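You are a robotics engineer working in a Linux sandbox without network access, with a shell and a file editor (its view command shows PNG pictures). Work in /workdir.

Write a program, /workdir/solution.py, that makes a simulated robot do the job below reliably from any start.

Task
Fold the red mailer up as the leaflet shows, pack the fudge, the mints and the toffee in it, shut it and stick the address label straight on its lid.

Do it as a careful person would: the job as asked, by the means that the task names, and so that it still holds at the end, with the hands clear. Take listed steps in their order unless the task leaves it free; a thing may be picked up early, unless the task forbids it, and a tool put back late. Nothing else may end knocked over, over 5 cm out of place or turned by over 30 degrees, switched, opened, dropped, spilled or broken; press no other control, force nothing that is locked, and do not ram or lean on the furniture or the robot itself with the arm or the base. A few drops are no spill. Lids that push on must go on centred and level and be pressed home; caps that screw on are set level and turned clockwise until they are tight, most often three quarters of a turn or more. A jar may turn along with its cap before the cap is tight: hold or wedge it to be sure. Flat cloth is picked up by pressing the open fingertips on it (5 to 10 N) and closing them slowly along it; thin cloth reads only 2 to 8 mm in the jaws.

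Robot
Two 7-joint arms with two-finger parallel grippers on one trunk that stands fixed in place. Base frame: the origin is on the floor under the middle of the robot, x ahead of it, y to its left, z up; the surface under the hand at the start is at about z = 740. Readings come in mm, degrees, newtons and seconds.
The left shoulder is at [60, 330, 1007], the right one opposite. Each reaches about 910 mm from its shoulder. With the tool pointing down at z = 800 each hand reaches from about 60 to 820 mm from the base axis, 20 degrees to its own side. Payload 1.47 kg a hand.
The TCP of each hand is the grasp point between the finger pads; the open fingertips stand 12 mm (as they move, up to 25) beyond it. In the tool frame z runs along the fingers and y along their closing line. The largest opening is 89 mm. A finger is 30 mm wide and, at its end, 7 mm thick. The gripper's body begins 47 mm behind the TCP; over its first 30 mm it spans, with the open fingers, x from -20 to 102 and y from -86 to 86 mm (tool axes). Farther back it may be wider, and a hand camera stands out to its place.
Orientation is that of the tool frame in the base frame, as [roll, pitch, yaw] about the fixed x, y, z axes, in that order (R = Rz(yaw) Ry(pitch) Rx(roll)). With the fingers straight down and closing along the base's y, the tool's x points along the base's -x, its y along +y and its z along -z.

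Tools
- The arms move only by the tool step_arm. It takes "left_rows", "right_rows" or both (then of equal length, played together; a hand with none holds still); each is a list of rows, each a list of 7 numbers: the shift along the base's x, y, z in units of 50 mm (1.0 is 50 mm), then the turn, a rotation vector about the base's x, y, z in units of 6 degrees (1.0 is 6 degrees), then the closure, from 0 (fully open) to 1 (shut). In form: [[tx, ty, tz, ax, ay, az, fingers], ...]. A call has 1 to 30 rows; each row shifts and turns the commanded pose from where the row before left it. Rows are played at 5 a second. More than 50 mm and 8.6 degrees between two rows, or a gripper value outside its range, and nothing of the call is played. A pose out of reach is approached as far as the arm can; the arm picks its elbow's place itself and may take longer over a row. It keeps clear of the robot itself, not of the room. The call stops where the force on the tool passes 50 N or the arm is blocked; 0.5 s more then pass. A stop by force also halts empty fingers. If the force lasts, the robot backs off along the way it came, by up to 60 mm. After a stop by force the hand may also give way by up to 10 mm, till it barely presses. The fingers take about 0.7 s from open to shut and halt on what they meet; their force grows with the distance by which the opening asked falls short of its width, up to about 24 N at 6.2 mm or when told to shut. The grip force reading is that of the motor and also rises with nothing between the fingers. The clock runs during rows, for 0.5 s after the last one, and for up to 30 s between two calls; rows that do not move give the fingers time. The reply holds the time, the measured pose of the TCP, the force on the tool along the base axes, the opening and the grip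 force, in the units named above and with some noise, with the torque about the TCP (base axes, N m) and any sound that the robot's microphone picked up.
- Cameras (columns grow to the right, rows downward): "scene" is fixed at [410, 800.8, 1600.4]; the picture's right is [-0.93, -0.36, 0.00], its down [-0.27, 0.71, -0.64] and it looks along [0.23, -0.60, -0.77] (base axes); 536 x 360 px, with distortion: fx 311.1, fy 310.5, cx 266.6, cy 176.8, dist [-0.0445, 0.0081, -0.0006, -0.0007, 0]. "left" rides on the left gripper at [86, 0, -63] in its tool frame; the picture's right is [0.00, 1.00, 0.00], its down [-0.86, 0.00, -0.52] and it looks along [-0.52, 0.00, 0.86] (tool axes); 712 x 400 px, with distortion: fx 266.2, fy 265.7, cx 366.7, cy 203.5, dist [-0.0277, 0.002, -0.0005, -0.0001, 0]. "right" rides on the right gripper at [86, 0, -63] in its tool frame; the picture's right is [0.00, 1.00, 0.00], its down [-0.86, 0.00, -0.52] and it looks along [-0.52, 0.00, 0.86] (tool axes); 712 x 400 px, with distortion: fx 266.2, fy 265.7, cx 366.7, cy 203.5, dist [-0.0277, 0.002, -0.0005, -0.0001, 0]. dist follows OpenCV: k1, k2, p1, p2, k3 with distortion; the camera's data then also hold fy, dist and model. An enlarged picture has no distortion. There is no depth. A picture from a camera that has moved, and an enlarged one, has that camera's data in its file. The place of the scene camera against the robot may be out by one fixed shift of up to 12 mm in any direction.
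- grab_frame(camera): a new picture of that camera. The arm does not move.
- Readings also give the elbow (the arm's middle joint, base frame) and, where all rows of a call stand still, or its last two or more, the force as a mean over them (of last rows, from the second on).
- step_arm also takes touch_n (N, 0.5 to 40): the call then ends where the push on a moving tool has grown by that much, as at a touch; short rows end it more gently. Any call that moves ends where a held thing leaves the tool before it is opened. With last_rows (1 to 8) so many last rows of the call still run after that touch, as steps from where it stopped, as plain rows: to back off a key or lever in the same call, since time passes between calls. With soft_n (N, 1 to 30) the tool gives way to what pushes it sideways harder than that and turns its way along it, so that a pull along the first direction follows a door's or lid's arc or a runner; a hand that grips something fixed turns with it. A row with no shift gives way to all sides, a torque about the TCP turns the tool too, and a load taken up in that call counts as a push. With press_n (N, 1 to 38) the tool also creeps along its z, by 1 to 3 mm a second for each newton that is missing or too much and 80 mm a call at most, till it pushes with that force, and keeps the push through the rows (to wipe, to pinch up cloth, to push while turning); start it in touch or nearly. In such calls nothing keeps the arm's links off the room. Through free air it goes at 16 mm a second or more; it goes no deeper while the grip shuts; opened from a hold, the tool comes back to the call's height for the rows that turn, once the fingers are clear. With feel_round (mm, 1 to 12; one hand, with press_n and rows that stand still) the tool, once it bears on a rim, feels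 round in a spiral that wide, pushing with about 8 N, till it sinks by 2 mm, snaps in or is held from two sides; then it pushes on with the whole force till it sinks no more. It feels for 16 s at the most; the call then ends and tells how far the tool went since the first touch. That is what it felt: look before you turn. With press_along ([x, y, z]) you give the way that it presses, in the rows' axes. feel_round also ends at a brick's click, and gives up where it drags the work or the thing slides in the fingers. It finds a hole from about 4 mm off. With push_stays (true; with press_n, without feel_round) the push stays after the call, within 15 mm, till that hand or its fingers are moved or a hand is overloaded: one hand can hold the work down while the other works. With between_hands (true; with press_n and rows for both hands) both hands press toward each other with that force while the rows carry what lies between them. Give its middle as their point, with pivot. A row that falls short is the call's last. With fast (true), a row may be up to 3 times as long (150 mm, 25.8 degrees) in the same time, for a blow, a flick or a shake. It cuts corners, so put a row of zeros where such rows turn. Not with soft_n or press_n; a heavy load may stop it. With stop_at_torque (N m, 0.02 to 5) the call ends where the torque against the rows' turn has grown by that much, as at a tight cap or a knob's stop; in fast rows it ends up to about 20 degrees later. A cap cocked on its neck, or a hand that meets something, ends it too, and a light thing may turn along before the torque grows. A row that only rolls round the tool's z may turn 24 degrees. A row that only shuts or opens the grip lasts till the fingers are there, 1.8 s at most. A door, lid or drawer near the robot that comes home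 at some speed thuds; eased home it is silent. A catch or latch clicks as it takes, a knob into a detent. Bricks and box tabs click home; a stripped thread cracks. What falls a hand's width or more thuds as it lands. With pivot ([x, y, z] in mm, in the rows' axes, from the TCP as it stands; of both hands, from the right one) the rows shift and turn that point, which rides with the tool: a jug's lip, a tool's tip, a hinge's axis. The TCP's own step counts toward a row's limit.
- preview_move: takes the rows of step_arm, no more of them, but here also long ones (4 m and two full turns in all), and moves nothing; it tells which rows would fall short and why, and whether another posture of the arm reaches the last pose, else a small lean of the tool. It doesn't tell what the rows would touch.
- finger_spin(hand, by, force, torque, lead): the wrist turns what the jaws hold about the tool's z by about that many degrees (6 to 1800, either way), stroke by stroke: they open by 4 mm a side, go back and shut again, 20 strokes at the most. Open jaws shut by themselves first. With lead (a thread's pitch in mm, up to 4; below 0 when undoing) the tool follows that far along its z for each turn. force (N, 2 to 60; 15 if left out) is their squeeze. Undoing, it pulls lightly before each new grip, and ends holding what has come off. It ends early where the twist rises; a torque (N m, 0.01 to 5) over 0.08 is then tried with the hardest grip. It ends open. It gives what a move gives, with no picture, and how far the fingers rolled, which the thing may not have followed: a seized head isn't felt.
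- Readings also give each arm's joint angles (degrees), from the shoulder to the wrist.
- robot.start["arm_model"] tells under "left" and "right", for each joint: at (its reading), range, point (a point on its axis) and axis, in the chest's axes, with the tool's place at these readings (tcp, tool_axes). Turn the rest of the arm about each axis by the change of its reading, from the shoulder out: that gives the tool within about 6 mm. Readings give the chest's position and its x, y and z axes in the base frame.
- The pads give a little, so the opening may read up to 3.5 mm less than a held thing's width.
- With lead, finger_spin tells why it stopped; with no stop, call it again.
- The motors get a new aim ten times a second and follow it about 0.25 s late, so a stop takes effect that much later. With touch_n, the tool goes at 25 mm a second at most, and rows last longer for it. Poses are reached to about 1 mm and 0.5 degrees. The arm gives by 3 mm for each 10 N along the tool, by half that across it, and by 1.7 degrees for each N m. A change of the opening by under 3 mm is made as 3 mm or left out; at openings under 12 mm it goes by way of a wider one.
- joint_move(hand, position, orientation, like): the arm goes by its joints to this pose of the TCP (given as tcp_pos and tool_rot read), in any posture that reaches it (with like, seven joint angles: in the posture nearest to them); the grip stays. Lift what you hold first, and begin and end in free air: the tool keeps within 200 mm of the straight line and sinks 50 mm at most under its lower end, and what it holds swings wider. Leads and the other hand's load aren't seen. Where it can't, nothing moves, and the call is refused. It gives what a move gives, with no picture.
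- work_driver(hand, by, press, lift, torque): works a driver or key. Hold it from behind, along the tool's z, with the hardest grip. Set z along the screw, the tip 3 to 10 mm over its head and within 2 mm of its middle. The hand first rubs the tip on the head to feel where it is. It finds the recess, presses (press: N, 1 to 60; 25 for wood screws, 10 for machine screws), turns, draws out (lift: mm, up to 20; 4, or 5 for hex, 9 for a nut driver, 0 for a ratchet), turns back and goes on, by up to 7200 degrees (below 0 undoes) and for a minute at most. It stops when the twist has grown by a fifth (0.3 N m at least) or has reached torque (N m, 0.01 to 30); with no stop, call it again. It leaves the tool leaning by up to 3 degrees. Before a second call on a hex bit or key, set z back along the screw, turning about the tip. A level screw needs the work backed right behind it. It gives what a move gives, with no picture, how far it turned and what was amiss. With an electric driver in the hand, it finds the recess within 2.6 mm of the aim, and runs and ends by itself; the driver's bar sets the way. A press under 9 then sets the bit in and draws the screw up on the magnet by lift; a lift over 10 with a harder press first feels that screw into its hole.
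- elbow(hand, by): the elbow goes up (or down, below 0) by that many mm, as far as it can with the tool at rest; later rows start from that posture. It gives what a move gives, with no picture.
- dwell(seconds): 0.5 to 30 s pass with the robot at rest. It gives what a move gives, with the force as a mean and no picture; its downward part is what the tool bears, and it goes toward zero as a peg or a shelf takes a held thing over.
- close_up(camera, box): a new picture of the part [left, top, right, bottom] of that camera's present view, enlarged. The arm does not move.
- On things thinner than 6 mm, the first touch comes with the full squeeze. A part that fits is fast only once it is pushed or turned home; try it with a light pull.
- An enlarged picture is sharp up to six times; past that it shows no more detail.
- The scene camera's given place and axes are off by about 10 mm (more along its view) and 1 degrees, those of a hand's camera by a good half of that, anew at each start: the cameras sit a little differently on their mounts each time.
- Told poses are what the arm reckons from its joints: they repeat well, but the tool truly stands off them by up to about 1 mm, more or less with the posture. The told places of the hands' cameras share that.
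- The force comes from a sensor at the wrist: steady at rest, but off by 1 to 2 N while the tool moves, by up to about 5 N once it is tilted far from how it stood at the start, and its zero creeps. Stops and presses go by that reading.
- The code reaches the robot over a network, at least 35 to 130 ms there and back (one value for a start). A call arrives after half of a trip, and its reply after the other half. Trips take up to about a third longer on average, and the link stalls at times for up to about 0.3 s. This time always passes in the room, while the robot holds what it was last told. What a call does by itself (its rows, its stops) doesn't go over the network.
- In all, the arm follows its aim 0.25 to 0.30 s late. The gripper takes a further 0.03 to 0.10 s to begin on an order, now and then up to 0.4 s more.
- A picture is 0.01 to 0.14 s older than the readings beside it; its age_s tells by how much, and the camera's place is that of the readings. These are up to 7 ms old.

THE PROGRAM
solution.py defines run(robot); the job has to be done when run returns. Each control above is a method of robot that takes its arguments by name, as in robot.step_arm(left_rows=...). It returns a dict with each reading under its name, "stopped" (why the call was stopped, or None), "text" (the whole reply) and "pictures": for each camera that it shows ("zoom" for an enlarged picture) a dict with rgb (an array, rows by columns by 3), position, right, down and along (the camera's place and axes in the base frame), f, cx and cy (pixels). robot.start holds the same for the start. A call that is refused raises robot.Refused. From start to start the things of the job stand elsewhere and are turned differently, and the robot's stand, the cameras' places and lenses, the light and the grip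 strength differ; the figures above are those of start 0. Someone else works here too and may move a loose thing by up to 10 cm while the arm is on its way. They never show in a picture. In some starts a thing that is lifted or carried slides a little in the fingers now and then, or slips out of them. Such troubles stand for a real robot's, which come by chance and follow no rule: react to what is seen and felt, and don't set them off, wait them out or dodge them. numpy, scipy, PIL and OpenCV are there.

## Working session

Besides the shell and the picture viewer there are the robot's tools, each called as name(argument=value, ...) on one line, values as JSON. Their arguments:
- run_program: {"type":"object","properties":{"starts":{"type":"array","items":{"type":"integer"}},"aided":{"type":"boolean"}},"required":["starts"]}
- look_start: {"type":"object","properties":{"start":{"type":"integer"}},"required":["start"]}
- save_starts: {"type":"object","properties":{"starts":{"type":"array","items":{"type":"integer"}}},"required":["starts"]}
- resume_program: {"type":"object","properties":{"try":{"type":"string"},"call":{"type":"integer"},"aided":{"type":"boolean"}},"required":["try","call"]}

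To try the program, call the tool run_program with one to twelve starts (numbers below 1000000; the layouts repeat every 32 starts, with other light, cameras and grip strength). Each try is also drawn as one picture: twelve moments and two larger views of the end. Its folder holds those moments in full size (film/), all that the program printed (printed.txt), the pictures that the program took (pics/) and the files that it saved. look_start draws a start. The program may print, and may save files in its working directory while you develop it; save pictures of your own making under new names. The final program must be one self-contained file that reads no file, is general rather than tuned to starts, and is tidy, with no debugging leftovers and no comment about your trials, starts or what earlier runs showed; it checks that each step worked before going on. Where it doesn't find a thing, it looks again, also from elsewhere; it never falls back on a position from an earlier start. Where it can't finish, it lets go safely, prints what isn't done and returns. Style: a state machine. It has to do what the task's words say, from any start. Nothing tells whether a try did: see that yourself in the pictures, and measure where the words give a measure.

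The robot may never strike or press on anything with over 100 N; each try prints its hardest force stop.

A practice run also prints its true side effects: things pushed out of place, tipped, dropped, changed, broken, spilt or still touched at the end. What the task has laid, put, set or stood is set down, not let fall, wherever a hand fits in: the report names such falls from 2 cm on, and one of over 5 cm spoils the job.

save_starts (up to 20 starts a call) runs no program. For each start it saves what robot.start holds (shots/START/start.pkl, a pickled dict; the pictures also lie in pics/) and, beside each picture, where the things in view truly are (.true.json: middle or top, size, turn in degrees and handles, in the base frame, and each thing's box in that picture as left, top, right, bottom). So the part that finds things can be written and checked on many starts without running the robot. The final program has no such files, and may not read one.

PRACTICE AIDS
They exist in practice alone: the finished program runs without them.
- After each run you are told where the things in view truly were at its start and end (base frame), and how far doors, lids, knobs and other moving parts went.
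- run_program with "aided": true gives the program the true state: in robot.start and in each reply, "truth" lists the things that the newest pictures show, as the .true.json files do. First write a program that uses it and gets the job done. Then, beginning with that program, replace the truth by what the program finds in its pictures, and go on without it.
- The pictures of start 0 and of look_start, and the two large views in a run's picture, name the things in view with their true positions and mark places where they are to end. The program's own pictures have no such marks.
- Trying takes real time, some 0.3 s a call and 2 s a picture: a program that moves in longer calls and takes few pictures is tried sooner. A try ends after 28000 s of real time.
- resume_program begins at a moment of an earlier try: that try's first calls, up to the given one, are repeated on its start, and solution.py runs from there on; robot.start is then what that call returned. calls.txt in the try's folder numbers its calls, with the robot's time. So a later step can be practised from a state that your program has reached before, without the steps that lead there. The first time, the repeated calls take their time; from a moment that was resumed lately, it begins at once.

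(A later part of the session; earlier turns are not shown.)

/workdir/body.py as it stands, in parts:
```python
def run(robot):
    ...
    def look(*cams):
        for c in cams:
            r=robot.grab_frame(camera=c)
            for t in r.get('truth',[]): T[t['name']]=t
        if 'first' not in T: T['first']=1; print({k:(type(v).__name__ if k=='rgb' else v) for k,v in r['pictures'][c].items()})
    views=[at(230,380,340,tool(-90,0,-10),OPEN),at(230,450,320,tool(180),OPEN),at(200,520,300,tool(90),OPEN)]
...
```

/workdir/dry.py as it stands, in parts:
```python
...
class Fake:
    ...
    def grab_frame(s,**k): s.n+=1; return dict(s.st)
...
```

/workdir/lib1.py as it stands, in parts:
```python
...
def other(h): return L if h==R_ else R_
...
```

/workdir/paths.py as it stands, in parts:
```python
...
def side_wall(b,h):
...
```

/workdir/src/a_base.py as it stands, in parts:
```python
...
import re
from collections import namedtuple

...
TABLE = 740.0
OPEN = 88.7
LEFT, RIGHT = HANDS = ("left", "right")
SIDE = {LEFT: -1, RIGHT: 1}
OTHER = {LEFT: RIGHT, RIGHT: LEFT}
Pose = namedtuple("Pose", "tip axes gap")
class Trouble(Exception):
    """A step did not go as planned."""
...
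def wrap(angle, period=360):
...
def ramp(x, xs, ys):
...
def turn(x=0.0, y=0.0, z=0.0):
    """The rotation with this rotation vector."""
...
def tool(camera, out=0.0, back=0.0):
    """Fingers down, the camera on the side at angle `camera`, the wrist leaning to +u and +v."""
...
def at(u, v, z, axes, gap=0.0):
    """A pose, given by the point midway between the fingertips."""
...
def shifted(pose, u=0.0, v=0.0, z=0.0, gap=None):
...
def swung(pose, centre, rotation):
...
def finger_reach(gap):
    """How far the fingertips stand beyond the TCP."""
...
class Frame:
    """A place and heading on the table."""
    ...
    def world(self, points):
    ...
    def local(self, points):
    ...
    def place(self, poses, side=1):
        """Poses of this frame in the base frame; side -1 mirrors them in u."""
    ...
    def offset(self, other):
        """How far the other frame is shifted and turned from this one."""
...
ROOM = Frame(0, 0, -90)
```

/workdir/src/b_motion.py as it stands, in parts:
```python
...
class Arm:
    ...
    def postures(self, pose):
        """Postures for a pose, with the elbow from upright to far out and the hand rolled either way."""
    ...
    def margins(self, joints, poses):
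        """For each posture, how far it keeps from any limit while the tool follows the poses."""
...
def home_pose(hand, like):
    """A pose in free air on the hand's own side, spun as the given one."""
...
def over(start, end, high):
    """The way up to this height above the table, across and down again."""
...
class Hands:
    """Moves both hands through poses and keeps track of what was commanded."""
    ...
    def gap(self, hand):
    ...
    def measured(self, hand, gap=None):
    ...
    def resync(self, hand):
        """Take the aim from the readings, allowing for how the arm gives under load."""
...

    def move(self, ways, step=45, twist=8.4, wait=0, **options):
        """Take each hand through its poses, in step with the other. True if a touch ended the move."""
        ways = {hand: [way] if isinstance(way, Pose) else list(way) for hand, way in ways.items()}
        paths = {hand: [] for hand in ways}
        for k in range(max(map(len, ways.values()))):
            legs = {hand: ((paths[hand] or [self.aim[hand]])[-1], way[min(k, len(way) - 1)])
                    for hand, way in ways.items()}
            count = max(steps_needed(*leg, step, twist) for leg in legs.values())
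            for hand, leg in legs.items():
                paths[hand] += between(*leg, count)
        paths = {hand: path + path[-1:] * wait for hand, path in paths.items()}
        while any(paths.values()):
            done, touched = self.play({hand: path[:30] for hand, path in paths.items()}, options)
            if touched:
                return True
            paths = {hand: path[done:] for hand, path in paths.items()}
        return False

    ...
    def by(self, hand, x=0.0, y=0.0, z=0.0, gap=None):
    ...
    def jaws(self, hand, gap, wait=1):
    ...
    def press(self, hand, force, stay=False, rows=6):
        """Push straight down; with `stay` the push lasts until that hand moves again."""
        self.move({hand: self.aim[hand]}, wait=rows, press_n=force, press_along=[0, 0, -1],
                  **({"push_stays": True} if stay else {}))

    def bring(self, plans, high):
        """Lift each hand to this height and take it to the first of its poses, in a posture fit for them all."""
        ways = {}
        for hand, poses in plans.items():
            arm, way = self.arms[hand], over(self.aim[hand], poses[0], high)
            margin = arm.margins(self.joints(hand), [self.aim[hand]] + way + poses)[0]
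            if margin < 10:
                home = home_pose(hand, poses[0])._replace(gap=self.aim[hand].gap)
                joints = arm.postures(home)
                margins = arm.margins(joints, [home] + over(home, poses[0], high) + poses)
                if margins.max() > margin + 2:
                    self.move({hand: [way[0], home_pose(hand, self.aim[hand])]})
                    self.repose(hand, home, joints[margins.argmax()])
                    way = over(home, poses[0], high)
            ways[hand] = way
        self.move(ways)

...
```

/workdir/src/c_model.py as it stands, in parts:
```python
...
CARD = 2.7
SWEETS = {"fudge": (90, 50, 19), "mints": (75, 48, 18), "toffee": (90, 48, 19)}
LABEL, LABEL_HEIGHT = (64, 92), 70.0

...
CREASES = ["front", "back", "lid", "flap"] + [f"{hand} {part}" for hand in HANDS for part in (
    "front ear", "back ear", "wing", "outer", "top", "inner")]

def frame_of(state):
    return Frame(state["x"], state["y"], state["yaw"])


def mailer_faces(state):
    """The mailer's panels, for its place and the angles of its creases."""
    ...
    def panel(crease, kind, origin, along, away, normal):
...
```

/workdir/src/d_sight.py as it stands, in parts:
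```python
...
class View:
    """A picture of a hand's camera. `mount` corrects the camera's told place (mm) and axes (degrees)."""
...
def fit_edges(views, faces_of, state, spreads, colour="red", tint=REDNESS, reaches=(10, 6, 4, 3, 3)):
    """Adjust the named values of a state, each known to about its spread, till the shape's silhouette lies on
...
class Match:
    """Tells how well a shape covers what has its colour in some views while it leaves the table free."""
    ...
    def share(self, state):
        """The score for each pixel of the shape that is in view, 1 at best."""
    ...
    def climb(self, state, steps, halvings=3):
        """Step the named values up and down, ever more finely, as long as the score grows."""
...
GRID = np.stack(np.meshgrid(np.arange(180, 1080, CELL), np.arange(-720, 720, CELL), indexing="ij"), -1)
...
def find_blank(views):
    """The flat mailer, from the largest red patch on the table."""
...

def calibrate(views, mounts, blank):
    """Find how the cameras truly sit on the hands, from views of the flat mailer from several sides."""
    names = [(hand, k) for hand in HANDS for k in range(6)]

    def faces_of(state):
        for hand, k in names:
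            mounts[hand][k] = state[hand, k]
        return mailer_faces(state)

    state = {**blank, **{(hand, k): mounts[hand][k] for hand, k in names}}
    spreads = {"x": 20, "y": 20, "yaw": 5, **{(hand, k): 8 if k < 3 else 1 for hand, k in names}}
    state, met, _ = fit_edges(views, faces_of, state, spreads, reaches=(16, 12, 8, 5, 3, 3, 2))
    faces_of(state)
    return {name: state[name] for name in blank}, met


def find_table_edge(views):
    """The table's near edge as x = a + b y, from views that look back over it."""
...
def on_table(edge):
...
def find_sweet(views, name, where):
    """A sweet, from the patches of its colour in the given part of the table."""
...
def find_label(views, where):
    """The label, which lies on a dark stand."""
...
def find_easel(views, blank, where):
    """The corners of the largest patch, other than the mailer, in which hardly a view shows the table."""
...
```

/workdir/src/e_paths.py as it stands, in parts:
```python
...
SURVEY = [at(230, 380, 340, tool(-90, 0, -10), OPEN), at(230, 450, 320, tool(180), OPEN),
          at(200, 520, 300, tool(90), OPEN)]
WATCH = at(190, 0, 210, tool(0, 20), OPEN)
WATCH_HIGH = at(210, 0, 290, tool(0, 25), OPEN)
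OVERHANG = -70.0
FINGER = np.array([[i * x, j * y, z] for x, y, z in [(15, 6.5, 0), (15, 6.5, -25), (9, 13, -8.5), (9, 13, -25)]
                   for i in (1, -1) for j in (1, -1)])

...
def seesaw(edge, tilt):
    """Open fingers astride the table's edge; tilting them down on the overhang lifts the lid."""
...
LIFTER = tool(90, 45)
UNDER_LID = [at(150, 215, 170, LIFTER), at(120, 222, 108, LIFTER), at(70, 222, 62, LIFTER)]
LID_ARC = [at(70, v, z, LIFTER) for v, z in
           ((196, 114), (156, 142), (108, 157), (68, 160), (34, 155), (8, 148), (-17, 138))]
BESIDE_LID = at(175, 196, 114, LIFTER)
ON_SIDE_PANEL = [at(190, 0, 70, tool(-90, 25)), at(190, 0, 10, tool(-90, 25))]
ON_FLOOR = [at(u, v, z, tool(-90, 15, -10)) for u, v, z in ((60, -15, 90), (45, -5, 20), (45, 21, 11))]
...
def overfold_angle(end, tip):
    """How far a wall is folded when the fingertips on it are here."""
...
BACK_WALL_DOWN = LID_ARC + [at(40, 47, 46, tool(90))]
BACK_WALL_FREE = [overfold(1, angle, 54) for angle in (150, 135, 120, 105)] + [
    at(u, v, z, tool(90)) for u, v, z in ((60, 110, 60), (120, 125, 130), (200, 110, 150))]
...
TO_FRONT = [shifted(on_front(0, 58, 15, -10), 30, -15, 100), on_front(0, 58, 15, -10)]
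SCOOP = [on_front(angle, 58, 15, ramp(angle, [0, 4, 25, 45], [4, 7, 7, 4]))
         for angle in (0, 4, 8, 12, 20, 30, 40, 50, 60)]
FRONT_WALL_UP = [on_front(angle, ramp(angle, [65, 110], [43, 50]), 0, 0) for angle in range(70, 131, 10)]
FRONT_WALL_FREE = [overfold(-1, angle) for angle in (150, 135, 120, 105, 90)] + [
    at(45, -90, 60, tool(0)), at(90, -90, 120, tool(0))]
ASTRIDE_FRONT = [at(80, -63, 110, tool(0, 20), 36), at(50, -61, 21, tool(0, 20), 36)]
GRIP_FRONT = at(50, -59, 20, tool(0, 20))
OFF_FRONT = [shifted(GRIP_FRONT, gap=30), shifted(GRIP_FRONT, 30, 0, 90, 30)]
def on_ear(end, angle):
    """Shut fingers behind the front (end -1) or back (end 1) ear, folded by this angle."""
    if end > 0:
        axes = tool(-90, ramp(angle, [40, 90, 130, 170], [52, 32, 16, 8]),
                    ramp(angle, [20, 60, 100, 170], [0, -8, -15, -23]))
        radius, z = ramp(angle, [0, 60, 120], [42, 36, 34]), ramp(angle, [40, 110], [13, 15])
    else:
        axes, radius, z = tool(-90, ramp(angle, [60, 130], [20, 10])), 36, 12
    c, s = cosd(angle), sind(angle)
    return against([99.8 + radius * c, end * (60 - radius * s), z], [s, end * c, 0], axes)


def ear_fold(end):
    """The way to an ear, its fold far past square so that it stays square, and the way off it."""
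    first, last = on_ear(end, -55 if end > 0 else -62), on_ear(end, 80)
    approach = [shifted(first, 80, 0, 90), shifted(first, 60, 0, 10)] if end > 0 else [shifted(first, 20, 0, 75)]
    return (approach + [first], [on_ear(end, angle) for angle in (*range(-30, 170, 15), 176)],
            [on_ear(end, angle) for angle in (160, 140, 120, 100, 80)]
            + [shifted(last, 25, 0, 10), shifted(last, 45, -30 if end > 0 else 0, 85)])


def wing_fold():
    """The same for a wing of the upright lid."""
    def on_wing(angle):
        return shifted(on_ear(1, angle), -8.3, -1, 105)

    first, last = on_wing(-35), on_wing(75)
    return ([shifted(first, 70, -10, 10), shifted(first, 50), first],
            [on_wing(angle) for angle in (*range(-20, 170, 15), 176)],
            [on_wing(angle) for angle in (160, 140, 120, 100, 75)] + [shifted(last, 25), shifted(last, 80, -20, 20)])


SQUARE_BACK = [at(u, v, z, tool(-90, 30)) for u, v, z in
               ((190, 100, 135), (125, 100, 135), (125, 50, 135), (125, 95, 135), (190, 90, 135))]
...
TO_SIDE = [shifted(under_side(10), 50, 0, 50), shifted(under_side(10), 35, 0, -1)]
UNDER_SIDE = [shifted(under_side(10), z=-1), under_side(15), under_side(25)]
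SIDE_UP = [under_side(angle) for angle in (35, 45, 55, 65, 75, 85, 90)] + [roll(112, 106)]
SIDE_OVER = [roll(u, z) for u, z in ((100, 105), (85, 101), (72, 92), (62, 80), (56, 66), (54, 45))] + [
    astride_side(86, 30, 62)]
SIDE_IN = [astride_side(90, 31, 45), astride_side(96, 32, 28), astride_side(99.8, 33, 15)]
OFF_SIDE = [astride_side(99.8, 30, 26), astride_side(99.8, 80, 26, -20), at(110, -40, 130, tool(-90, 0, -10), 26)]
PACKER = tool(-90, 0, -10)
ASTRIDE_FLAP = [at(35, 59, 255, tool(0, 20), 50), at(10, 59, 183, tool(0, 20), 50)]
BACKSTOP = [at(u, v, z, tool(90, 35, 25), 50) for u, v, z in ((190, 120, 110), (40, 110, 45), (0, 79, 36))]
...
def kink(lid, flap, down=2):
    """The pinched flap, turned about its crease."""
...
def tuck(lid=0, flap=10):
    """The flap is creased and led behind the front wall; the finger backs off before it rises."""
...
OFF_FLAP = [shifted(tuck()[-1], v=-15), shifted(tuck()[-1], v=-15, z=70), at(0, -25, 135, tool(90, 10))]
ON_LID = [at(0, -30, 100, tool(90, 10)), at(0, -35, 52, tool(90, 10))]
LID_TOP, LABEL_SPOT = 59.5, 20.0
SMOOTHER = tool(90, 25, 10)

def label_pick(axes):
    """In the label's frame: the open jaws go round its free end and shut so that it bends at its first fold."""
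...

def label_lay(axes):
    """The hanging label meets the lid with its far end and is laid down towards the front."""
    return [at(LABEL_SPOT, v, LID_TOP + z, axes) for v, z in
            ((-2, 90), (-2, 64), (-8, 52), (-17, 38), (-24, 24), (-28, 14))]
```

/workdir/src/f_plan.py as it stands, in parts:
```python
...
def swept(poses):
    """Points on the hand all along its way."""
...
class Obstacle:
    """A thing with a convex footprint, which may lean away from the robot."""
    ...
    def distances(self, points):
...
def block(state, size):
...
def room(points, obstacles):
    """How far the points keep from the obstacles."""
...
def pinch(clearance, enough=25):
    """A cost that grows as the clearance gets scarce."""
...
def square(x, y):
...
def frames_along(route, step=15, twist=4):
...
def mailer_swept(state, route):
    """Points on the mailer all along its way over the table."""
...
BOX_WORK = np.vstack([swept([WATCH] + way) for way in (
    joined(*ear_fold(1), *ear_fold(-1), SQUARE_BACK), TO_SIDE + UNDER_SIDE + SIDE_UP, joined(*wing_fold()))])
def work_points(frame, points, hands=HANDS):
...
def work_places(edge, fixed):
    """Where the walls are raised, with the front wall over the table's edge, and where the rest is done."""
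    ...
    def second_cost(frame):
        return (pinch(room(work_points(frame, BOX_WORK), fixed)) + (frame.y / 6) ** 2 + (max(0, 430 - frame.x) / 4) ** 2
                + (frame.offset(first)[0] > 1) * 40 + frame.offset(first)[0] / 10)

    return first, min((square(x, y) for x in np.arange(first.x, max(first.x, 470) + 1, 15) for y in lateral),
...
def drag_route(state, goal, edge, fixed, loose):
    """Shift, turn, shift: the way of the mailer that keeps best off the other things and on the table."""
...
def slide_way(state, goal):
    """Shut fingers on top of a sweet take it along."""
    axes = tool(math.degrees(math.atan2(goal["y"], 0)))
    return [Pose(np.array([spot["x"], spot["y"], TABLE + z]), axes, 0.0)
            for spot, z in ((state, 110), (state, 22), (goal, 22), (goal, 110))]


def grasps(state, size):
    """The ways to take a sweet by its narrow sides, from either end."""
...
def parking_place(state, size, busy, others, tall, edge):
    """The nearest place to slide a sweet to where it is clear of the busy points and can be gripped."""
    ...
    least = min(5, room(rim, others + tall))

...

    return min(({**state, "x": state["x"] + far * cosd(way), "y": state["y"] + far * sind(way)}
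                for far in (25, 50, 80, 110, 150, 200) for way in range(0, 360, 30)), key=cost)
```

```bash
cd /workdir && python3 - <<'EOF'
s=open('src/e_paths.py').read()
s=s.replace("ramp(angle, [20, 60, 100, 170], [0, -8, -15, -23]))","ramp(angle, [60, 100, 170], [-10, -15, -23]))")
s=s.replace("approach = [shifted(first, 80, 0, 90), shifted(first, 60, 0, 10)] if end > 0","approach = [shifted(first, 45, 5, 110), shifted(first, 20, 5, 15)] if end > 0")
s=s.replace("return ([shifted(first, 70, -10, 10), shifted(first, 50), first],","return ([shifted(first, 45, 5, 20), first],")
s=s.replace("[shifted(last, 25), shifted(last, 80, -20, 20)])","[shifted(last, 25), shifted(last, 60, -20, 20)])")
open('src/e_paths.py','w').write(s)

s=open('src/c_model.py').read()
s=s.replace('''SWEETS = {"fudge": (90, 50, 19), "mints": (75, 48, 18), "toffee": (90, 48, 19)}
LABEL, LABEL_HEIGHT = (64, 92), 70.0''','''SWEETS = {"fudge": np.array([90, 50, 19]), "mints": np.array([75, 48, 18]), "toffee": np.array([90, 48, 19])}
LABEL, LABEL_HEIGHT, STAND = (64, 92), 70.0, np.array([92, 104, 72])''')
s=s.replace('''def frame_of(state):
''','''def side_wall(hand, outer, top, inner):
    return {f"{hand} outer": outer, f"{hand} top": top, f"{hand} inner": inner}


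def frame_of(state):
''')
open('src/c_model.py','w').write(s)

s=open('src/d_sight.py').read()
s=s.replace('''def calibrate(''','''def fit_mailer(views, state, choices):
    """The mailer near where it was, and how much of its outline the views bear out.

    Each of the choices lists the settings that some creases may have by now.
    """
    match = Match(views, mailer_faces, "red")
    changed = [crease for settings in choices for crease in settings[0]]
    for steps in ({"x": 16, "y": 16, "yaw": 6}, {"x": 4, "y": 4, "yaw": 2, **dict.fromkeys(changed, 8)}):
        for settings in choices:
            state = max(({**state, **setting} for setting in settings), key=match)
        state = match.climb(state, steps, 2)
    spreads = {"x": 8, "y": 8, "yaw": 4, **{crease: 12 if crease in changed else 4 for crease in CREASES}}
    return fit_edges(views, mailer_faces, state, spreads)[:2]


def calibrate(''')
open('src/d_sight.py','w').write(s)

s=open('src/f_plan.py').read()
s=s.replace('''        return (pinch(room(work_points(frame, BOX_WORK), fixed)) + (frame.y / 6) ** 2 + (max(0, 430 - frame.x) / 4) ** 2
                + (frame.offset(first)[0] > 1) * 40 + frame.offset(first)[0] / 10)
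''','''        cramped = pinch(frame.x - abs(frame.y), 415) / 16 + (frame.y / 10) ** 2
        shift = frame.offset(first)[0]
        return pinch(room(work_points(frame, BOX_WORK), fixed)) + cramped + 40 * (shift > 1) + shift / 10
''')
s=s.replace('''    axes = tool(math.degrees(math.atan2(goal["y"], 0)))
''','''    axes = tool(math.copysign(90, state["y"]), -ramp(state["x"], [680, 860], [0, 30]))
''')
s=s.replace("for far in (25, 50, 80, 110, 150, 200)","for far in (25, 50, 80, 110, 150, 200, 250)")
open('src/f_plan.py','w').write(s)

s=open('src/b_motion.py').read()
s=s.replace('''    def move(self, ways, step=45, twist=8.4, wait=0, **options):
        """Take each hand through its poses, in step with the other. True if a touch ended the move."""''','''    def move(self, ways, step=45, twist=8.4, wait=0, carrying=False, **options):
        """Take each hand through its poses, in step with the other.

        True if a touch, or the loss of what is carried, ended the move early.
        """''')
s=s.replace('''            if touched:
                return True''','''            if touched or carrying and "left the tool" in self.reading["text"]:
                return True''')
s=s.replace('''    def bring(self, plans, high):''','''    def ease(self, hand, poses):
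        """How far the arm keeps from its limits along the poses, in the posture that suits them best."""
        arm, home = self.arms[hand], home_pose(hand, poses[0])
        return arm.margins(arm.postures(home), [home] + over(home, poses[0], 130) + poses).max()

    def bring(self, plans, high=130):''')
open('src/b_motion.py','w').write(s)
EOF
cat > src/g_job.py <<'EOF'
# ------------------------------------------------------------------ the job

def either(crease, low, high):
    """The settings that a crease may have."""
    return [{crease: float(angle)} for angle in range(low, high + 1, 10)]


class Cell:
    """What is known about the things on the table, and the looks and small moves that all steps share."""

    def __init__(self, robot):
        self.robot, self.hands = robot, Hands(robot)
        self.mounts = {hand: np.zeros(6) for hand in HANDS}
        self.box = self.edge = self.easel = self.label = None
        self.sweets, self.packed = {}, []

    # ---- what is where

    @property
    def frame(self):
        return frame_of(self.box)

    def of(self, hand, poses):
        """Poses of the mailer's frame for this hand."""
        return self.frame.place(poses, SIDE[hand])

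    def edge_v(self):
        """Where the table's edge runs in the mailer's frame."""
        return self.edge[0] + self.edge[1] * self.box["y"] - self.box["x"]

    def fixed(self):
        return ([Obstacle(self.easel, 275, 0.25)] if self.easel is not None else []) + (
            [block(self.label, STAND)] if self.label else [])

    def loose(self, but=None):
        return [block(state, SWEETS[name]) for name, state in self.sweets.items() if name not in self.packed + [but]]

    def panels(self):
        return [Obstacle(np.vstack([face.rim + 2 * face.skin, face.rim - 2 * face.skin])[:, :2],
                         face.rim[:, 2].max() - TABLE) for face in mailer_faces(self.box)]

    def near(self, state, reach=170):
        return np.hypot(GRID[..., 0] - state["x"], GRID[..., 1] - state["y"]) < reach

    def open_table(self):
        where = on_table(self.edge)
        if self.easel is not None:
            where &= Obstacle(self.easel, 275).distances(np.dstack([GRID, np.zeros(GRID.shape[:2])])) > 10
        return where

    # ---- looking

    def view(self, hand):
        return View(self.robot.grab_frame(camera=hand)["pictures"][hand], self.mounts[hand])

    def look(self, poses, high=130):
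        self.hands.bring({hand: [pose] for hand, pose in poses.items()}, high)
        return [self.view(hand) for hand in poses]

    def look_round(self, poses):
        return [view for pose in poses for view in self.look({hand: ROOM.place(pose, SIDE[hand]) for hand in HANDS}, 290)]

    def watch(self, *choices, hands=HANDS):
        """Look at the mailer again. It may have been moved, and the creases of the choices may have changed."""
        for pose in (WATCH, WATCH_HIGH, None):
            if pose:
                middle = square(*self.frame.world([0, 40, 0])[:2] - [40, 0])
                views = self.look({hand: middle.place(pose, SIDE[hand]) for hand in hands})
            elif hands == HANDS:
                views = self.look_round(SURVEY[1:])
            box, met = fit_mailer(views, self.box, choices)
            if met > 0.45:
                moved, self.box = self.frame.offset(frame_of(box))[0], box
                if moved < 60 or not pose:
                    return views
        raise Trouble("the mailer isn't where it was")

    def find_things(self, views):
        where = self.open_table()
        for name in SWEETS:
            found = name not in self.packed and find_sweet(views, name, where)
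            if found:
                self.sweets[name] = found
        self.label = find_label(views, where) or self.label

    def hover(self, find, state, plan):
        """Look at a thing from where its plan starts, till it is found to lie where the plan expects it."""
        for _ in range(4):
            hand, poses = plan(state)
            self.hands.bring({hand: poses}, 270)
            seen = find([self.view(hand)], self.near(state) & self.open_table())
            if not seen:
                seen = find(self.look_round(SURVEY + SEARCH), self.open_table())
                if not seen:
                    break
            elif math.hypot(seen["x"] - state["x"], seen["y"] - state["y"]) < 25:
                return seen, hand
            state = seen
        raise Trouble("a thing isn't to be found")

    # ---- choosing

    def rating(self, hand, poses, obstacles):
        return min(self.hands.ease(hand, poses), room(swept(poses), obstacles))

    def worker(self, work, support=None):
        """The hand that has more room for this work while the other one gives that support."""
        def rated(hand):
            ratings = [self.rating(hand, self.of(hand, work), self.fixed())]
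            if support:
                ratings.append(self.rating(OTHER[hand], self.of(OTHER[hand], support), self.fixed()))
            return sorted(ratings)

        return max((RIGHT, LEFT), key=rated)

    # ---- small moves

    def follow(self, hand, poses, **options):
        return self.hands.move({hand: self.of(hand, poses)}, **options)

    def start(self, hand, poses, then=(), high=130):
        """Go to the first of the poses and on through the others, in a posture that also suits what follows."""
        self.hands.bring({hand: self.of(hand, [*poses, *then])}, high)
        if poses[1:]:
            self.follow(hand, poses[1:])

    def lift(self, hand, height=60):
        self.hands.move({hand: self.hands.by(hand, z=height)})

    def drag(self, ways, force):
        """Press the fingertips on what lies under them and take it along; then make up for the arms' give."""
        hands = self.hands
        hands.move({hand: hands.by(hand, z=-12) for hand in ways}, step=4, touch_n=2)
        pressing = {"press_n": force, "press_along": [0, 0, -1]}
        hands.move({hand: hands.aim[hand] for hand in ways}, wait=5, **pressing)

        def level(hand, pose):
            return shifted(pose, z=hands.aim[hand].tip[2] - pose.tip[2])

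        hands.move({hand: [level(hand, pose) for pose in way] for hand, way in ways.items()},
                   step=12, twist=3, wait=1, **pressing)
        lags = {hand: np.clip(way[-1].tip - hands.measured(hand).tip, -6, 6)[:2] for hand, way in ways.items()}
        hands.move({hand: level(hand, shifted(way[-1], *lags[hand])) for hand, way in ways.items()}, wait=1, **pressing)
        hands.move({hand: hands.by(hand, z=60) for hand in ways})

    def overfold(self, hand, end, first, target):
        """Fold a wall down by steps till it is so far over that it will spring back to upright."""
        angle = first
        for _ in range(9):
            self.follow(hand, [overfold(end, angle)], step=4, wait=1)
            reached = overfold_angle(end, self.frame.local(self.hands.measured(hand).tip))
            if reached > target - 1 or self.hands.force(hand)[2] > 34:
                return
            angle += min(12, 1.3 * (target - reached))

    def grip(self, hand, astride, shut, high=270):
        """Take hold of an upright panel."""
        self.start(hand, astride, high=high)
        self.follow(hand, [shut], step=1, wait=3)
        if not 1 < self.hands.gap(hand) < 9:
            raise Trouble("the fingers haven't got the card")

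    def grip_front(self, hand):
        self.grip(hand, ASTRIDE_FRONT, GRIP_FRONT)

    def let_go_front(self, hand):
        self.follow(hand, OFF_FRONT[:1], wait=2)
        self.follow(hand, OFF_FRONT[1:])

    def fold(self, hand, approach, fold, leave):
        self.start(hand, approach, fold + leave)
        self.follow(hand, fold, step=12, wait=2)
        self.follow(hand, leave, step=20)

    def sweet_finder(self, name):
        return lambda views, where: find_sweet(views, name, where)

    def slide_aside(self, name, busy):
        """Slide a sweet to where it is out of the way and can be gripped."""
        size = SWEETS[name]

        def way(state):
            goal = parking_place(state, size, busy, self.loose(name) + self.panels(), self.fixed(), self.edge)
            return slide_way(state, goal), goal

        def plan(state):
            poses = way(state)[0]
            return (LEFT if state["y"] > self.box["y"] else RIGHT), [shifted(poses[0], gap=OPEN)] + poses

        state, hand = self.hover(self.sweet_finder(name), self.sweets[name], plan)
        poses, goal = way(state)
        self.hands.move({hand: [poses[0], shifted(poses[1], z=4)]})
        self.drag({hand: poses[2:3]}, 4)
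        self.hands.move({hand: shifted(poses[3], gap=OPEN)}, wait=1)
        self.sweets[name] = find_sweet([self.view(hand)], name, self.near(goal, 260) & self.open_table()) or goal

    def retreat(self):
        """Let go of the card and draw both hands back along their fingers, then up."""
        hands = self.hands
        for hand in HANDS:
            hands.resync(hand)
            pose = hands.aim[hand]
            if pose.tip[2] < TABLE + 200:
                if pose.gap < 1 < hands.gap(hand) < 15:
                    hands.jaws(hand, 26)
                hands.move({hand: hands.by(hand, *(-70 * pose.axes[:, 2]))}, step=20)


class Job(Cell):
    """A state machine: each state does one step, checks it and returns the state that comes next."""

    GOALS = ("raise the back wall", "raise the front wall", "fold the ears", "fold the side walls",
             "pack the sweets", "fold the wings", "shut the lid", "stick on the label")

    def __init__(self, robot):
        super().__init__(robot)
        self.places, self.done, self.visits = None, set(), Counter()

    def run(self, state=None):
        state = state or self.survey
        while state:
            self.visits[state.__name__] += 1
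            if self.visits[state.__name__] > 12 or self.visits["trouble"] > 10:
                break
            try:
                state = state()
            except (Trouble, self.robot.Refused) as trouble:
                print(f"{state.__name__}: {trouble}")
                self.visits["trouble"] += 1
                self.recover()
        self.finish()

    def recover(self):
        try:
            self.retreat()
        except (Trouble, self.robot.Refused) as trouble:
            print(f"retreat: {trouble}")

    def finish(self):
        self.recover()
        self.hands.bring({hand: [ROOM.place(at(280, 400, 320, tool(0), OPEN), SIDE[hand])] for hand in HANDS}, 270)
        left = [goal for goal in self.GOALS if goal not in self.done]
        print("Not done: " + ", ".join(left) if left else "The mailer is packed, shut and labelled.")

    # ---- getting ready

    def survey(self):
        views = self.look_round(SURVEY)
        blank, self.edge = find_blank(views), find_table_edge(views[-2:])
        if blank is None or self.edge is None:
            views += self.look_round(SEARCH)
            blank = find_blank(views)
        if blank is None:
            raise Trouble("no flat mailer is to be seen")
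        self.box, met = calibrate(views, self.mounts, blank)
        self.edge = find_table_edge(views[4:])
        if met < 0.4 or self.edge is None:
            raise Trouble("the mailer or the table's edge can't be made out")
        self.easel = find_easel(views, self.box, on_table(self.edge))
        self.find_things(views)
        if len(self.sweets) < len(SWEETS) or not self.label:
            self.find_things(views + self.look_round(SEARCH))
        if len(self.sweets) < len(SWEETS) or not self.label:
            raise Trouble("a sweet or the label isn't to be seen")
        self.places = work_places(self.edge, self.fixed())
        return self.clear_table

    def in_place(self):
        shift, angle = self.frame.offset(self.places[0])
        return shift < 14 and angle < 2.5 and -6 < self.edge_v() - OVERHANG < 4

    def clear_table(self):
        first, second = self.places
        route = drag_route(self.box, first, self.edge, self.fixed(), self.loose())
        busy = np.vstack([mailer_swept(self.box, route + [second]), work_points(second, BOX_WORK)])
        for name in sorted(self.sweets, key=lambda name: -abs(self.sweets[name]["y"])):
            if self.visits[name] < 2 and room(busy, [block(self.sweets[name], SWEETS[name])]) < 5:
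                self.visits[name] += 1
                self.slide_aside(name, busy)
                return self.clear_table
        return self.place_blank

    def place_blank(self):
        """Two fingertips drag the blank square to the table's edge, with its front wall overhanging."""
        for _ in range(9):
            self.watch()
            if self.in_place():
                return self.lift_lid
            route = drag_route(self.box, self.places[0], self.edge, self.fixed(), self.loose())
            frames = [frame for frame in frames_along(route, 30, 6) if self.frame.offset(frame)[1] <= 62]
            turned = wrap(frames[-1].yaw - self.frame.yaw)
            across = 0 if self.frame.offset(self.places[0])[1] <= 45 else wrap(-90 - turned / 2 - self.frame.yaw)
            grips = [Frame(*frame.world([0, -12, 0])[:2], frame.yaw + across) for frame in frames]
            ways = {hand: [grip.place(DRAGGER, SIDE[hand]) for grip in grips] for hand in HANDS}
            self.hands.bring(ways, 100)
            self.drag(ways, 7)
            last = frames[-1]
            self.box.update(x=last.x, y=last.y, yaw=last.yaw)
        raise Trouble("the blank doesn't come to its place")

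    # ---- front and back wall

    def lift_lid(self):
        """One hand tips the blank over the table's edge, so that the other gets under the lid and raises it."""
        hands, edge = self.hands, self.edge_v()
        level = seesaw(edge, 0)
        hand = self.worker(UNDER_LID + LID_ARC[:5], [shifted(level, z=60), seesaw(edge, 21)])
        holder = OTHER[hand]
        self.start(holder, [shifted(level, 60, 0, 130)._replace(axes=tool(90)), shifted(level, z=60), shifted(level, z=8)],
                   [seesaw(edge, 21)])
        self.start(hand, UNDER_LID[:1], UNDER_LID + BACK_WALL_DOWN)
        self.follow(holder, [level], step=3, wait=1)
        self.follow(holder, [seesaw(edge, tilt) for tilt in (7, 14, 21)], twist=3, wait=2)
        self.follow(hand, UNDER_LID[1:], step=15)
        self.follow(holder, [seesaw(edge, tilt) for tilt in (14, 7, 0, -3)], twist=3, wait=1)
        hands.press(holder, 16, stay=True)
        self.follow(hand, LID_ARC[:5], step=12, wait=1)
        self.follow(hand, LID_ARC[3::-1] + [BESIDE_LID], step=20)
        self.lift(holder)
        self.follow(holder, [shifted(level, 60, 0, 130)._replace(axes=tool(90))])
        self.watch(either("back", 0, 70))
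        return self.crease_back if self.box["back"] > 35 else self.place_blank

    def crease_back(self):
        hands = self.hands
        behind = swung(LID_ARC[0], np.array([0, 59, 0]), turn(x=max(0, self.box["back"] - 48)))._replace(axes=LIFTER)
        way = [shifted(behind, 105), behind] + [pose for pose in BACK_WALL_DOWN[1:] if pose.tip[1] < behind.tip[1]]
        hand = self.worker(way + BACK_WALL_FREE, ON_SIDE_PANEL)
        self.start(OTHER[hand], ON_SIDE_PANEL)
        hands.press(OTHER[hand], 22, stay=True)
        self.start(hand, way[:1], way + BACK_WALL_FREE)
        self.follow(hand, way[1:-1], step=15)
        self.follow(hand, way[-1:], step=8)
        self.overfold(hand, 1, 135, 158)
        self.follow(hand, BACK_WALL_FREE, step=15)
        self.lift(OTHER[hand])
        self.watch(either("back", 0, 110), *(either(f"{side} back ear", -60, 0) for side in HANDS))
        if self.box["back"] < 76:
            raise Trouble("the back wall doesn't stand")
        self.done.add("raise the back wall")
        return self.crease_front

    def crease_front(self):
        hands = self.hands
        hand = self.worker(TO_FRONT + SCOOP + FRONT_WALL_UP, ON_FLOOR)
        self.start(OTHER[hand], ON_FLOOR, high=200)
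        hands.press(OTHER[hand], 25, stay=True)
        self.start(hand, TO_FRONT, SCOOP + FRONT_WALL_UP + FRONT_WALL_FREE)
        self.follow(hand, SCOOP, step=4)
        self.follow(hand, FRONT_WALL_UP, step=6)
        self.overfold(hand, -1, 150, 164)
        self.follow(hand, FRONT_WALL_FREE, step=12)
        self.follow(OTHER[hand], ON_FLOOR[1::-1])
        self.watch(either("front", 0, 110), *(either(f"{side} front ear", -60, 0) for side in HANDS))
        if self.box["front"] < 76:
            raise Trouble("the front wall doesn't stand")
        self.done.add("raise the front wall")
        return self.move_out

    def move_out(self):
        """Slide the mailer by its front wall to where both arms have room."""
        shift, angle = self.frame.offset(self.places[1])
        if shift > 20 or angle > 6:
            hand = LEFT if self.places[1].y < self.box["y"] else RIGHT
            self.grip_front(hand)
            frames = frames_along([self.frame, self.places[1]])
            self.hands.move({hand: [frame.place(GRIP_FRONT, SIDE[hand]) for frame in frames]}, step=15, wait=1)
            self.box.update(x=frames[-1].x, y=frames[-1].y, yaw=frames[-1].yaw)
            self.let_go_front(hand)
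            self.watch()
        return self.fold_ears

    # ---- ears and side walls

    def fold_ears(self):
        for hand in (RIGHT, LEFT):
            ears = {end: f"{hand} {name} ear" for end, name in ((1, "back"), (-1, "front"))}
            if min(self.box[ear] for ear in ears.values()) > 40:
                continue
            self.grip_front(OTHER[hand])
            for end in ears:
                self.fold(hand, *ear_fold(end))
            self.start(hand, SQUARE_BACK[:1], SQUARE_BACK)
            self.follow(hand, SQUARE_BACK[1:], step=30)
            self.let_go_front(OTHER[hand])
            self.watch(*([{ear: 90.0}] + either(ear, -50, 20) for ear in ears.values()), either("back", 70, 100))
            if min(self.box[ear] for ear in ears.values()) < 40:
                raise Trouble("an ear still sticks out")
        self.done.add("fold the ears")
        return self.fold_sides

    def fold_sides(self):
        for hand in (LEFT, RIGHT):
            if self.box[f"{hand} outer"] > 80:
                continue
            holder = OTHER[hand]
            self.grip_front(holder)
            level = self.of(holder, GRIP_FRONT)
            tipped = self.of(holder, swung(GRIP_FRONT, np.array([103, 0, 0]), turn(y=6)))
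            self.start(hand, TO_SIDE[:1], TO_SIDE + UNDER_SIDE + SIDE_UP + SIDE_OVER + SIDE_IN)
            self.hands.move({hand: self.of(hand, TO_SIDE[1]), holder: tipped})
            self.hands.move({hand: self.of(hand, UNDER_SIDE), holder: [tipped, tipped, level]}, step=15)
            self.follow(hand, SIDE_UP, step=20, wait=1)
            self.follow(hand, SIDE_OVER, step=10, wait=1)
            self.follow(hand, SIDE_IN, step=3, wait=1)
            self.latch(hand)
            self.follow(hand, OFF_SIDE[:1], wait=2)
            self.follow(hand, OFF_SIDE[1:])
            self.let_go_front(holder)
            self.watch([side_wall(hand, *angles) for angles in ((90, 86, 94), (51, 40, 64), (45, 0, 0), (0, 0, 0))])
            if self.box[f"{hand} outer"] < 80:
                raise Trouble("a side wall hasn't caught")
        self.done.add("fold the side walls")
        return self.pack

    def latch(self, hand):
        """Pinch the double wall together and press it down till its tabs click into the floor."""
        hands = self.hands
        hands.heard = ""
        for force in (12, 16, 10, 20):
            self.follow(hand, SIDE_IN[-1:], wait=1)
            hands.jaws(hand, 0, wait=3)
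            hands.press(hand, force)
            hands.move({hand: hands.by(hand, gap=15)}, wait=5, press_n=force, press_along=[0, 0, -1])
            if "click" in hands.heard:
                return

    # ---- packing

    def best_grasp(self, name, state):
        hand = LEFT if state["y"] > self.box["y"] else RIGHT
        obstacles = self.fixed() + self.loose(name) + self.panels()
        ways = grasps(state, SWEETS[name])
        return hand, max(ways, key=lambda way: min(15, self.rating(hand, way, obstacles)) - way[0].axes[0, 0])

    def pick(self, name):
        """Grip a sweet and lift it. Tells which hand has it."""
        hands, size = self.hands, SWEETS[name]
        state, hand = self.hover(self.sweet_finder(name), self.sweets[name], lambda state: self.best_grasp(name, state))
        self.sweets[name] = state
        way = max(grasps(state, size), key=lambda way: way[0].axes[:, 0] @ hands.aim[hand].axes[:, 0])
        hands.move({hand: way[:2]})
        if hands.move({hand: way[2]}, step=5, touch_n=10):
            raise Trouble(f"the fingers have landed on the {name}")
        hands.jaws(hand, size[1])
        hands.move({hand: Pose(hands.aim[hand].tip + way[2].axes[:, 2] * (finger_reach(0) - finger_reach(size[1])),
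                               way[2].axes, 0.0)}, wait=2)
        if abs(hands.gap(hand) - size[1]) > 6:
            hands.jaws(hand, way[2].gap)
            raise Trouble(f"the fingers haven't got the {name}")
        return hand

    def spread(self, hand):
        """Opening fingers push the two packed sweets apart."""
        self.start(hand, SPREAD[:2], high=270)
        self.follow(hand, SPREAD[2:-2], step=3, wait=2)
        self.follow(hand, SPREAD[-2:])

    def pack(self):
        hands = self.hands
        name = min((name for name in SWEETS if name not in self.packed), key=lambda name: name == "mints")
        size, state = SWEETS[name], self.sweets[name]
        hand, way = self.best_grasp(name, state)
        if self.visits[name + " freed"] < 2 and self.rating(hand, way, self.fixed() + self.loose(name)) < 4:
            self.visits[name + " freed"] += 1
            self.slide_aside(name, work_points(self.frame, BOX_WORK))
            return self.pack
        if len(self.packed) == 2:
            self.spread(OTHER[hand])
            self.watch()
        hand = self.pick(name)
        taken = [self.frame.local([self.sweets[other]["x"], self.sweets[other]["y"], 0])[0] for other in self.packed]
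        u = 0 if len(taken) == 2 else 37 * (-np.sign(taken[0]) * SIDE[hand] if taken else 1)
        slack = finger_reach(0) - finger_reach(size[1])
        above = hands.by(hand, z=95)
        beside = self.frame.local(above.tip) * [SIDE[hand], 1, 1]
        way = [above] + [self.of(hand, at(max(beside[0], 270), beside[1], 100, PACKER))._replace(axes=above.axes)] * bool(
            beside[1] > 0) + self.of(hand, [at(220, -25, 100, PACKER), at(u, 3, 100, PACKER), at(u, 3, 70, PACKER)])
        hands.move({hand: way}, step=30, carrying=True)
        self.sweets[name] = {**state, "x": hands.aim[hand].tip[0], "y": hands.aim[hand].tip[1]}
        if hands.gap(hand) < 10:
            raise Trouble(f"the {name} slipped out")
        for v in (3, 11, -5, 19, -13):
            self.follow(hand, [at(u, v, 70, PACKER)])
            self.follow(hand, [at(u, v, 3 - slack, PACKER)], step=5, touch_n=4)
            if hands.aim[hand].tip[2] < TABLE + 25:
                break
        hands.move({hand: hands.by(hand, z=slack, gap=size[1] + 6)}, wait=2)
        hands.move({hand: hands.by(hand, z=90)}, step=25)
        self.packed.append(name)
        self.watch()
        if len(self.packed) < len(SWEETS):
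            return self.pack
        self.done.add("pack the sweets")
        return self.fold_wings

    # ---- the lid

    def fold_wings(self):
        for hand in (RIGHT, LEFT):
            wing, holder = f"{hand} wing", OTHER[hand]
            if self.box[wing] > 70:
                continue
            self.grip(holder, ASTRIDE_FLAP, shifted(ASTRIDE_FLAP[-1], gap=0))
            self.fold(hand, *wing_fold())
            self.hands.jaws(holder, 50, wait=2)
            self.follow(holder, [ASTRIDE_FLAP[0], shifted(ASTRIDE_FLAP[0], 150, -40)])
            self.watch(either(wing, -20, 110))
            if self.box[wing] < 70:
                raise Trouble("a wing still sticks out")
        self.done.add("fold the wings")
        return self.shut_lid

    def shut_lid(self):
        hands = self.hands
        hand = self.worker(tuck() + OFF_FLAP + ON_LID, BACKSTOP)
        holder = OTHER[hand]
        self.start(holder, BACKSTOP)
        if self.box["lid"] < 15:
            self.grip(hand, ASTRIDE_FLAP, kink(0, 0))
            self.follow(hand, [kink(-3, 12), kink(-6, 24), kink(-6, 36), kink(0, 18, 0)], step=6, twist=5, wait=1)
            hands.jaws(hand, 40)
            self.follow(hand, [shifted(kink(0, 18, 0), 20, -18, 60, 40)])
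            way = tuck()
        else:
            way = tuck(self.box["lid"], self.box["flap"])
        self.start(hand, way[:1], way + OFF_FLAP, high=270)
        self.follow(hand, way[1:], step=6, wait=1)
        self.follow(hand, OFF_FLAP, step=20)
        self.follow(hand, ON_LID[:1], step=20)
        self.follow(hand, ON_LID[1:], step=5, touch_n=12)
        self.lift(hand)
        self.follow(holder, [shifted(BACKSTOP[-1], v=25), BACKSTOP[0]])
        self.watch([{"lid": 91.0, "flap": 88.0}, {"lid": 30.0, "flap": 58.0}, {"lid": 0.0, "flap": 10.0}])
        if self.box["lid"] < 86:
            raise Trouble("the lid doesn't stay shut")
        self.done.add("shut the lid")
        return self.stick_label

    # ---- the label

    def stick_label(self):
        hands = self.hands
        hand = LEFT if self.label["y"] > self.box["y"] else RIGHT
        holds = [tool(camera, 0, -lean) for lean in (45, 35, 25) for camera in (180, 0)]
        axes = max(holds, key=lambda axes: min(8, hands.ease(hand, frame_of(self.label).place(
            label_pick(axes), SIDE[hand]) + self.of(hand, label_lay(axes, SIDE[hand])))))
        self.label, _ = self.hover(find_label, self.label, lambda label: (
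            hand, [frame_of(label).place(OVER_LABEL, SIDE[hand])]))
        pick = frame_of(self.label).place(label_pick(axes), SIDE[hand])
        lay = label_lay(axes, SIDE[hand])
        hands.bring({hand: pick + self.of(hand, lay)}, 160)
        hands.move({hand: pick[1]}, step=25)
        hands.move({hand: pick[2]}, step=8, wait=1)
        hands.move({hand: pick[3]}, step=2, wait=3)
        hands.move({hand: hands.by(hand, z=45)}, step=4)
        hands.move({hand: hands.by(hand, z=40)})
        self.watch(hands=(OTHER[hand],))
        self.follow(hand, lay[:1], step=25)
        self.follow(hand, lay[1:], step=4, wait=1)
        helper, u = OTHER[hand], LABEL_SPOT * SIDE[OTHER[hand]]
        self.start(helper, [at(u + 80, 40, 130, SMOOTHER), at(u, 28, 80, SMOOTHER)])
        self.follow(helper, [at(u, 28, 55, SMOOTHER)], step=4, touch_n=4)
        self.follow(hand, [shifted(lay[-1], z=2, gap=14)], wait=3)
        self.follow(hand, [shifted(lay[-1], 0, -25, 14, 14), shifted(lay[-1], 0, -40, 32, 14)], step=8)
        self.follow(hand, [shifted(lay[-1], 150, -40, 110, 14)])
        for v in (28, 0, -30):
            self.follow(helper, [at(u, v, 72, SMOOTHER)])
            self.follow(helper, [at(u, v, 50, SMOOTHER)], step=4, touch_n=7)
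            self.lift(helper, 12)
        self.lift(helper)
        self.watch()
        self.done.add("stick on the label")


def run(robot):
    Job(robot).run()
EOF
python3 - <<'EOF'
s=open('/workdir/src/a_base.py').read()
s=s.replace("from collections import namedtuple","from collections import Counter, namedtuple")
open('/workdir/src/a_base.py','w').write(s)
s=open('/workdir/src/e_paths.py').read()
s=s.replace('''WATCH = at(190''','''SEARCH = [at(330, 600, 330, tool(-90, 0, -25), OPEN), at(380, 430, 340, tool(90), OPEN)]
WATCH = at(190''')
s=s.replace('''OVERHANG = -70.0
''','''OVERHANG = -70.0
DRAGGER = at(90, 0, 10, tool(0, 8))
''')
s=s.replace('''ASTRIDE_FLAP =''','''SPREAD = [at(0, 3, z, PACKER, gap) for z, gap in ((90, 0), (15, 0), (15, 14), (9, 30), (9, 46), (9, 62), (9, 50), (100, 50))]
ASTRIDE_FLAP =''')
s=s.replace('''SMOOTHER =''','''OVER_LABEL = at(0, -10, 190, tool(-90, 0, -20), OPEN)
SMOOTHER =''')
s=s.replace("def label_lay(axes):","def label_lay(axes, side):").replace("at(LABEL_SPOT, v, LID_TOP + z, axes)","at(LABEL_SPOT * side, v, LID_TOP + z, axes)")
open('/workdir/src/e_paths.py','w').write(s)
EOF
head -5 runs/050_*/calls.txt; tail -3 runs/050_*/calls.txt; head -3 runs/051_start4/calls.txt;  ls runs/051_start4/pics | head -4
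```

```text
1 0.1 s grab_frame
2 3.1 s step_arm
3 4.1 s step_arm
4 6.2 s step_arm
5 7.6 s step_arm
381 579.7 s close_up
382 579.8 s grab_frame
383 579.8 s grab_frame
1 1.7 s step_arm
2 2.7 s step_arm
3 2.7 s grab_frame
000_left.json
000_left.png
000_right.json
000_right.png
```

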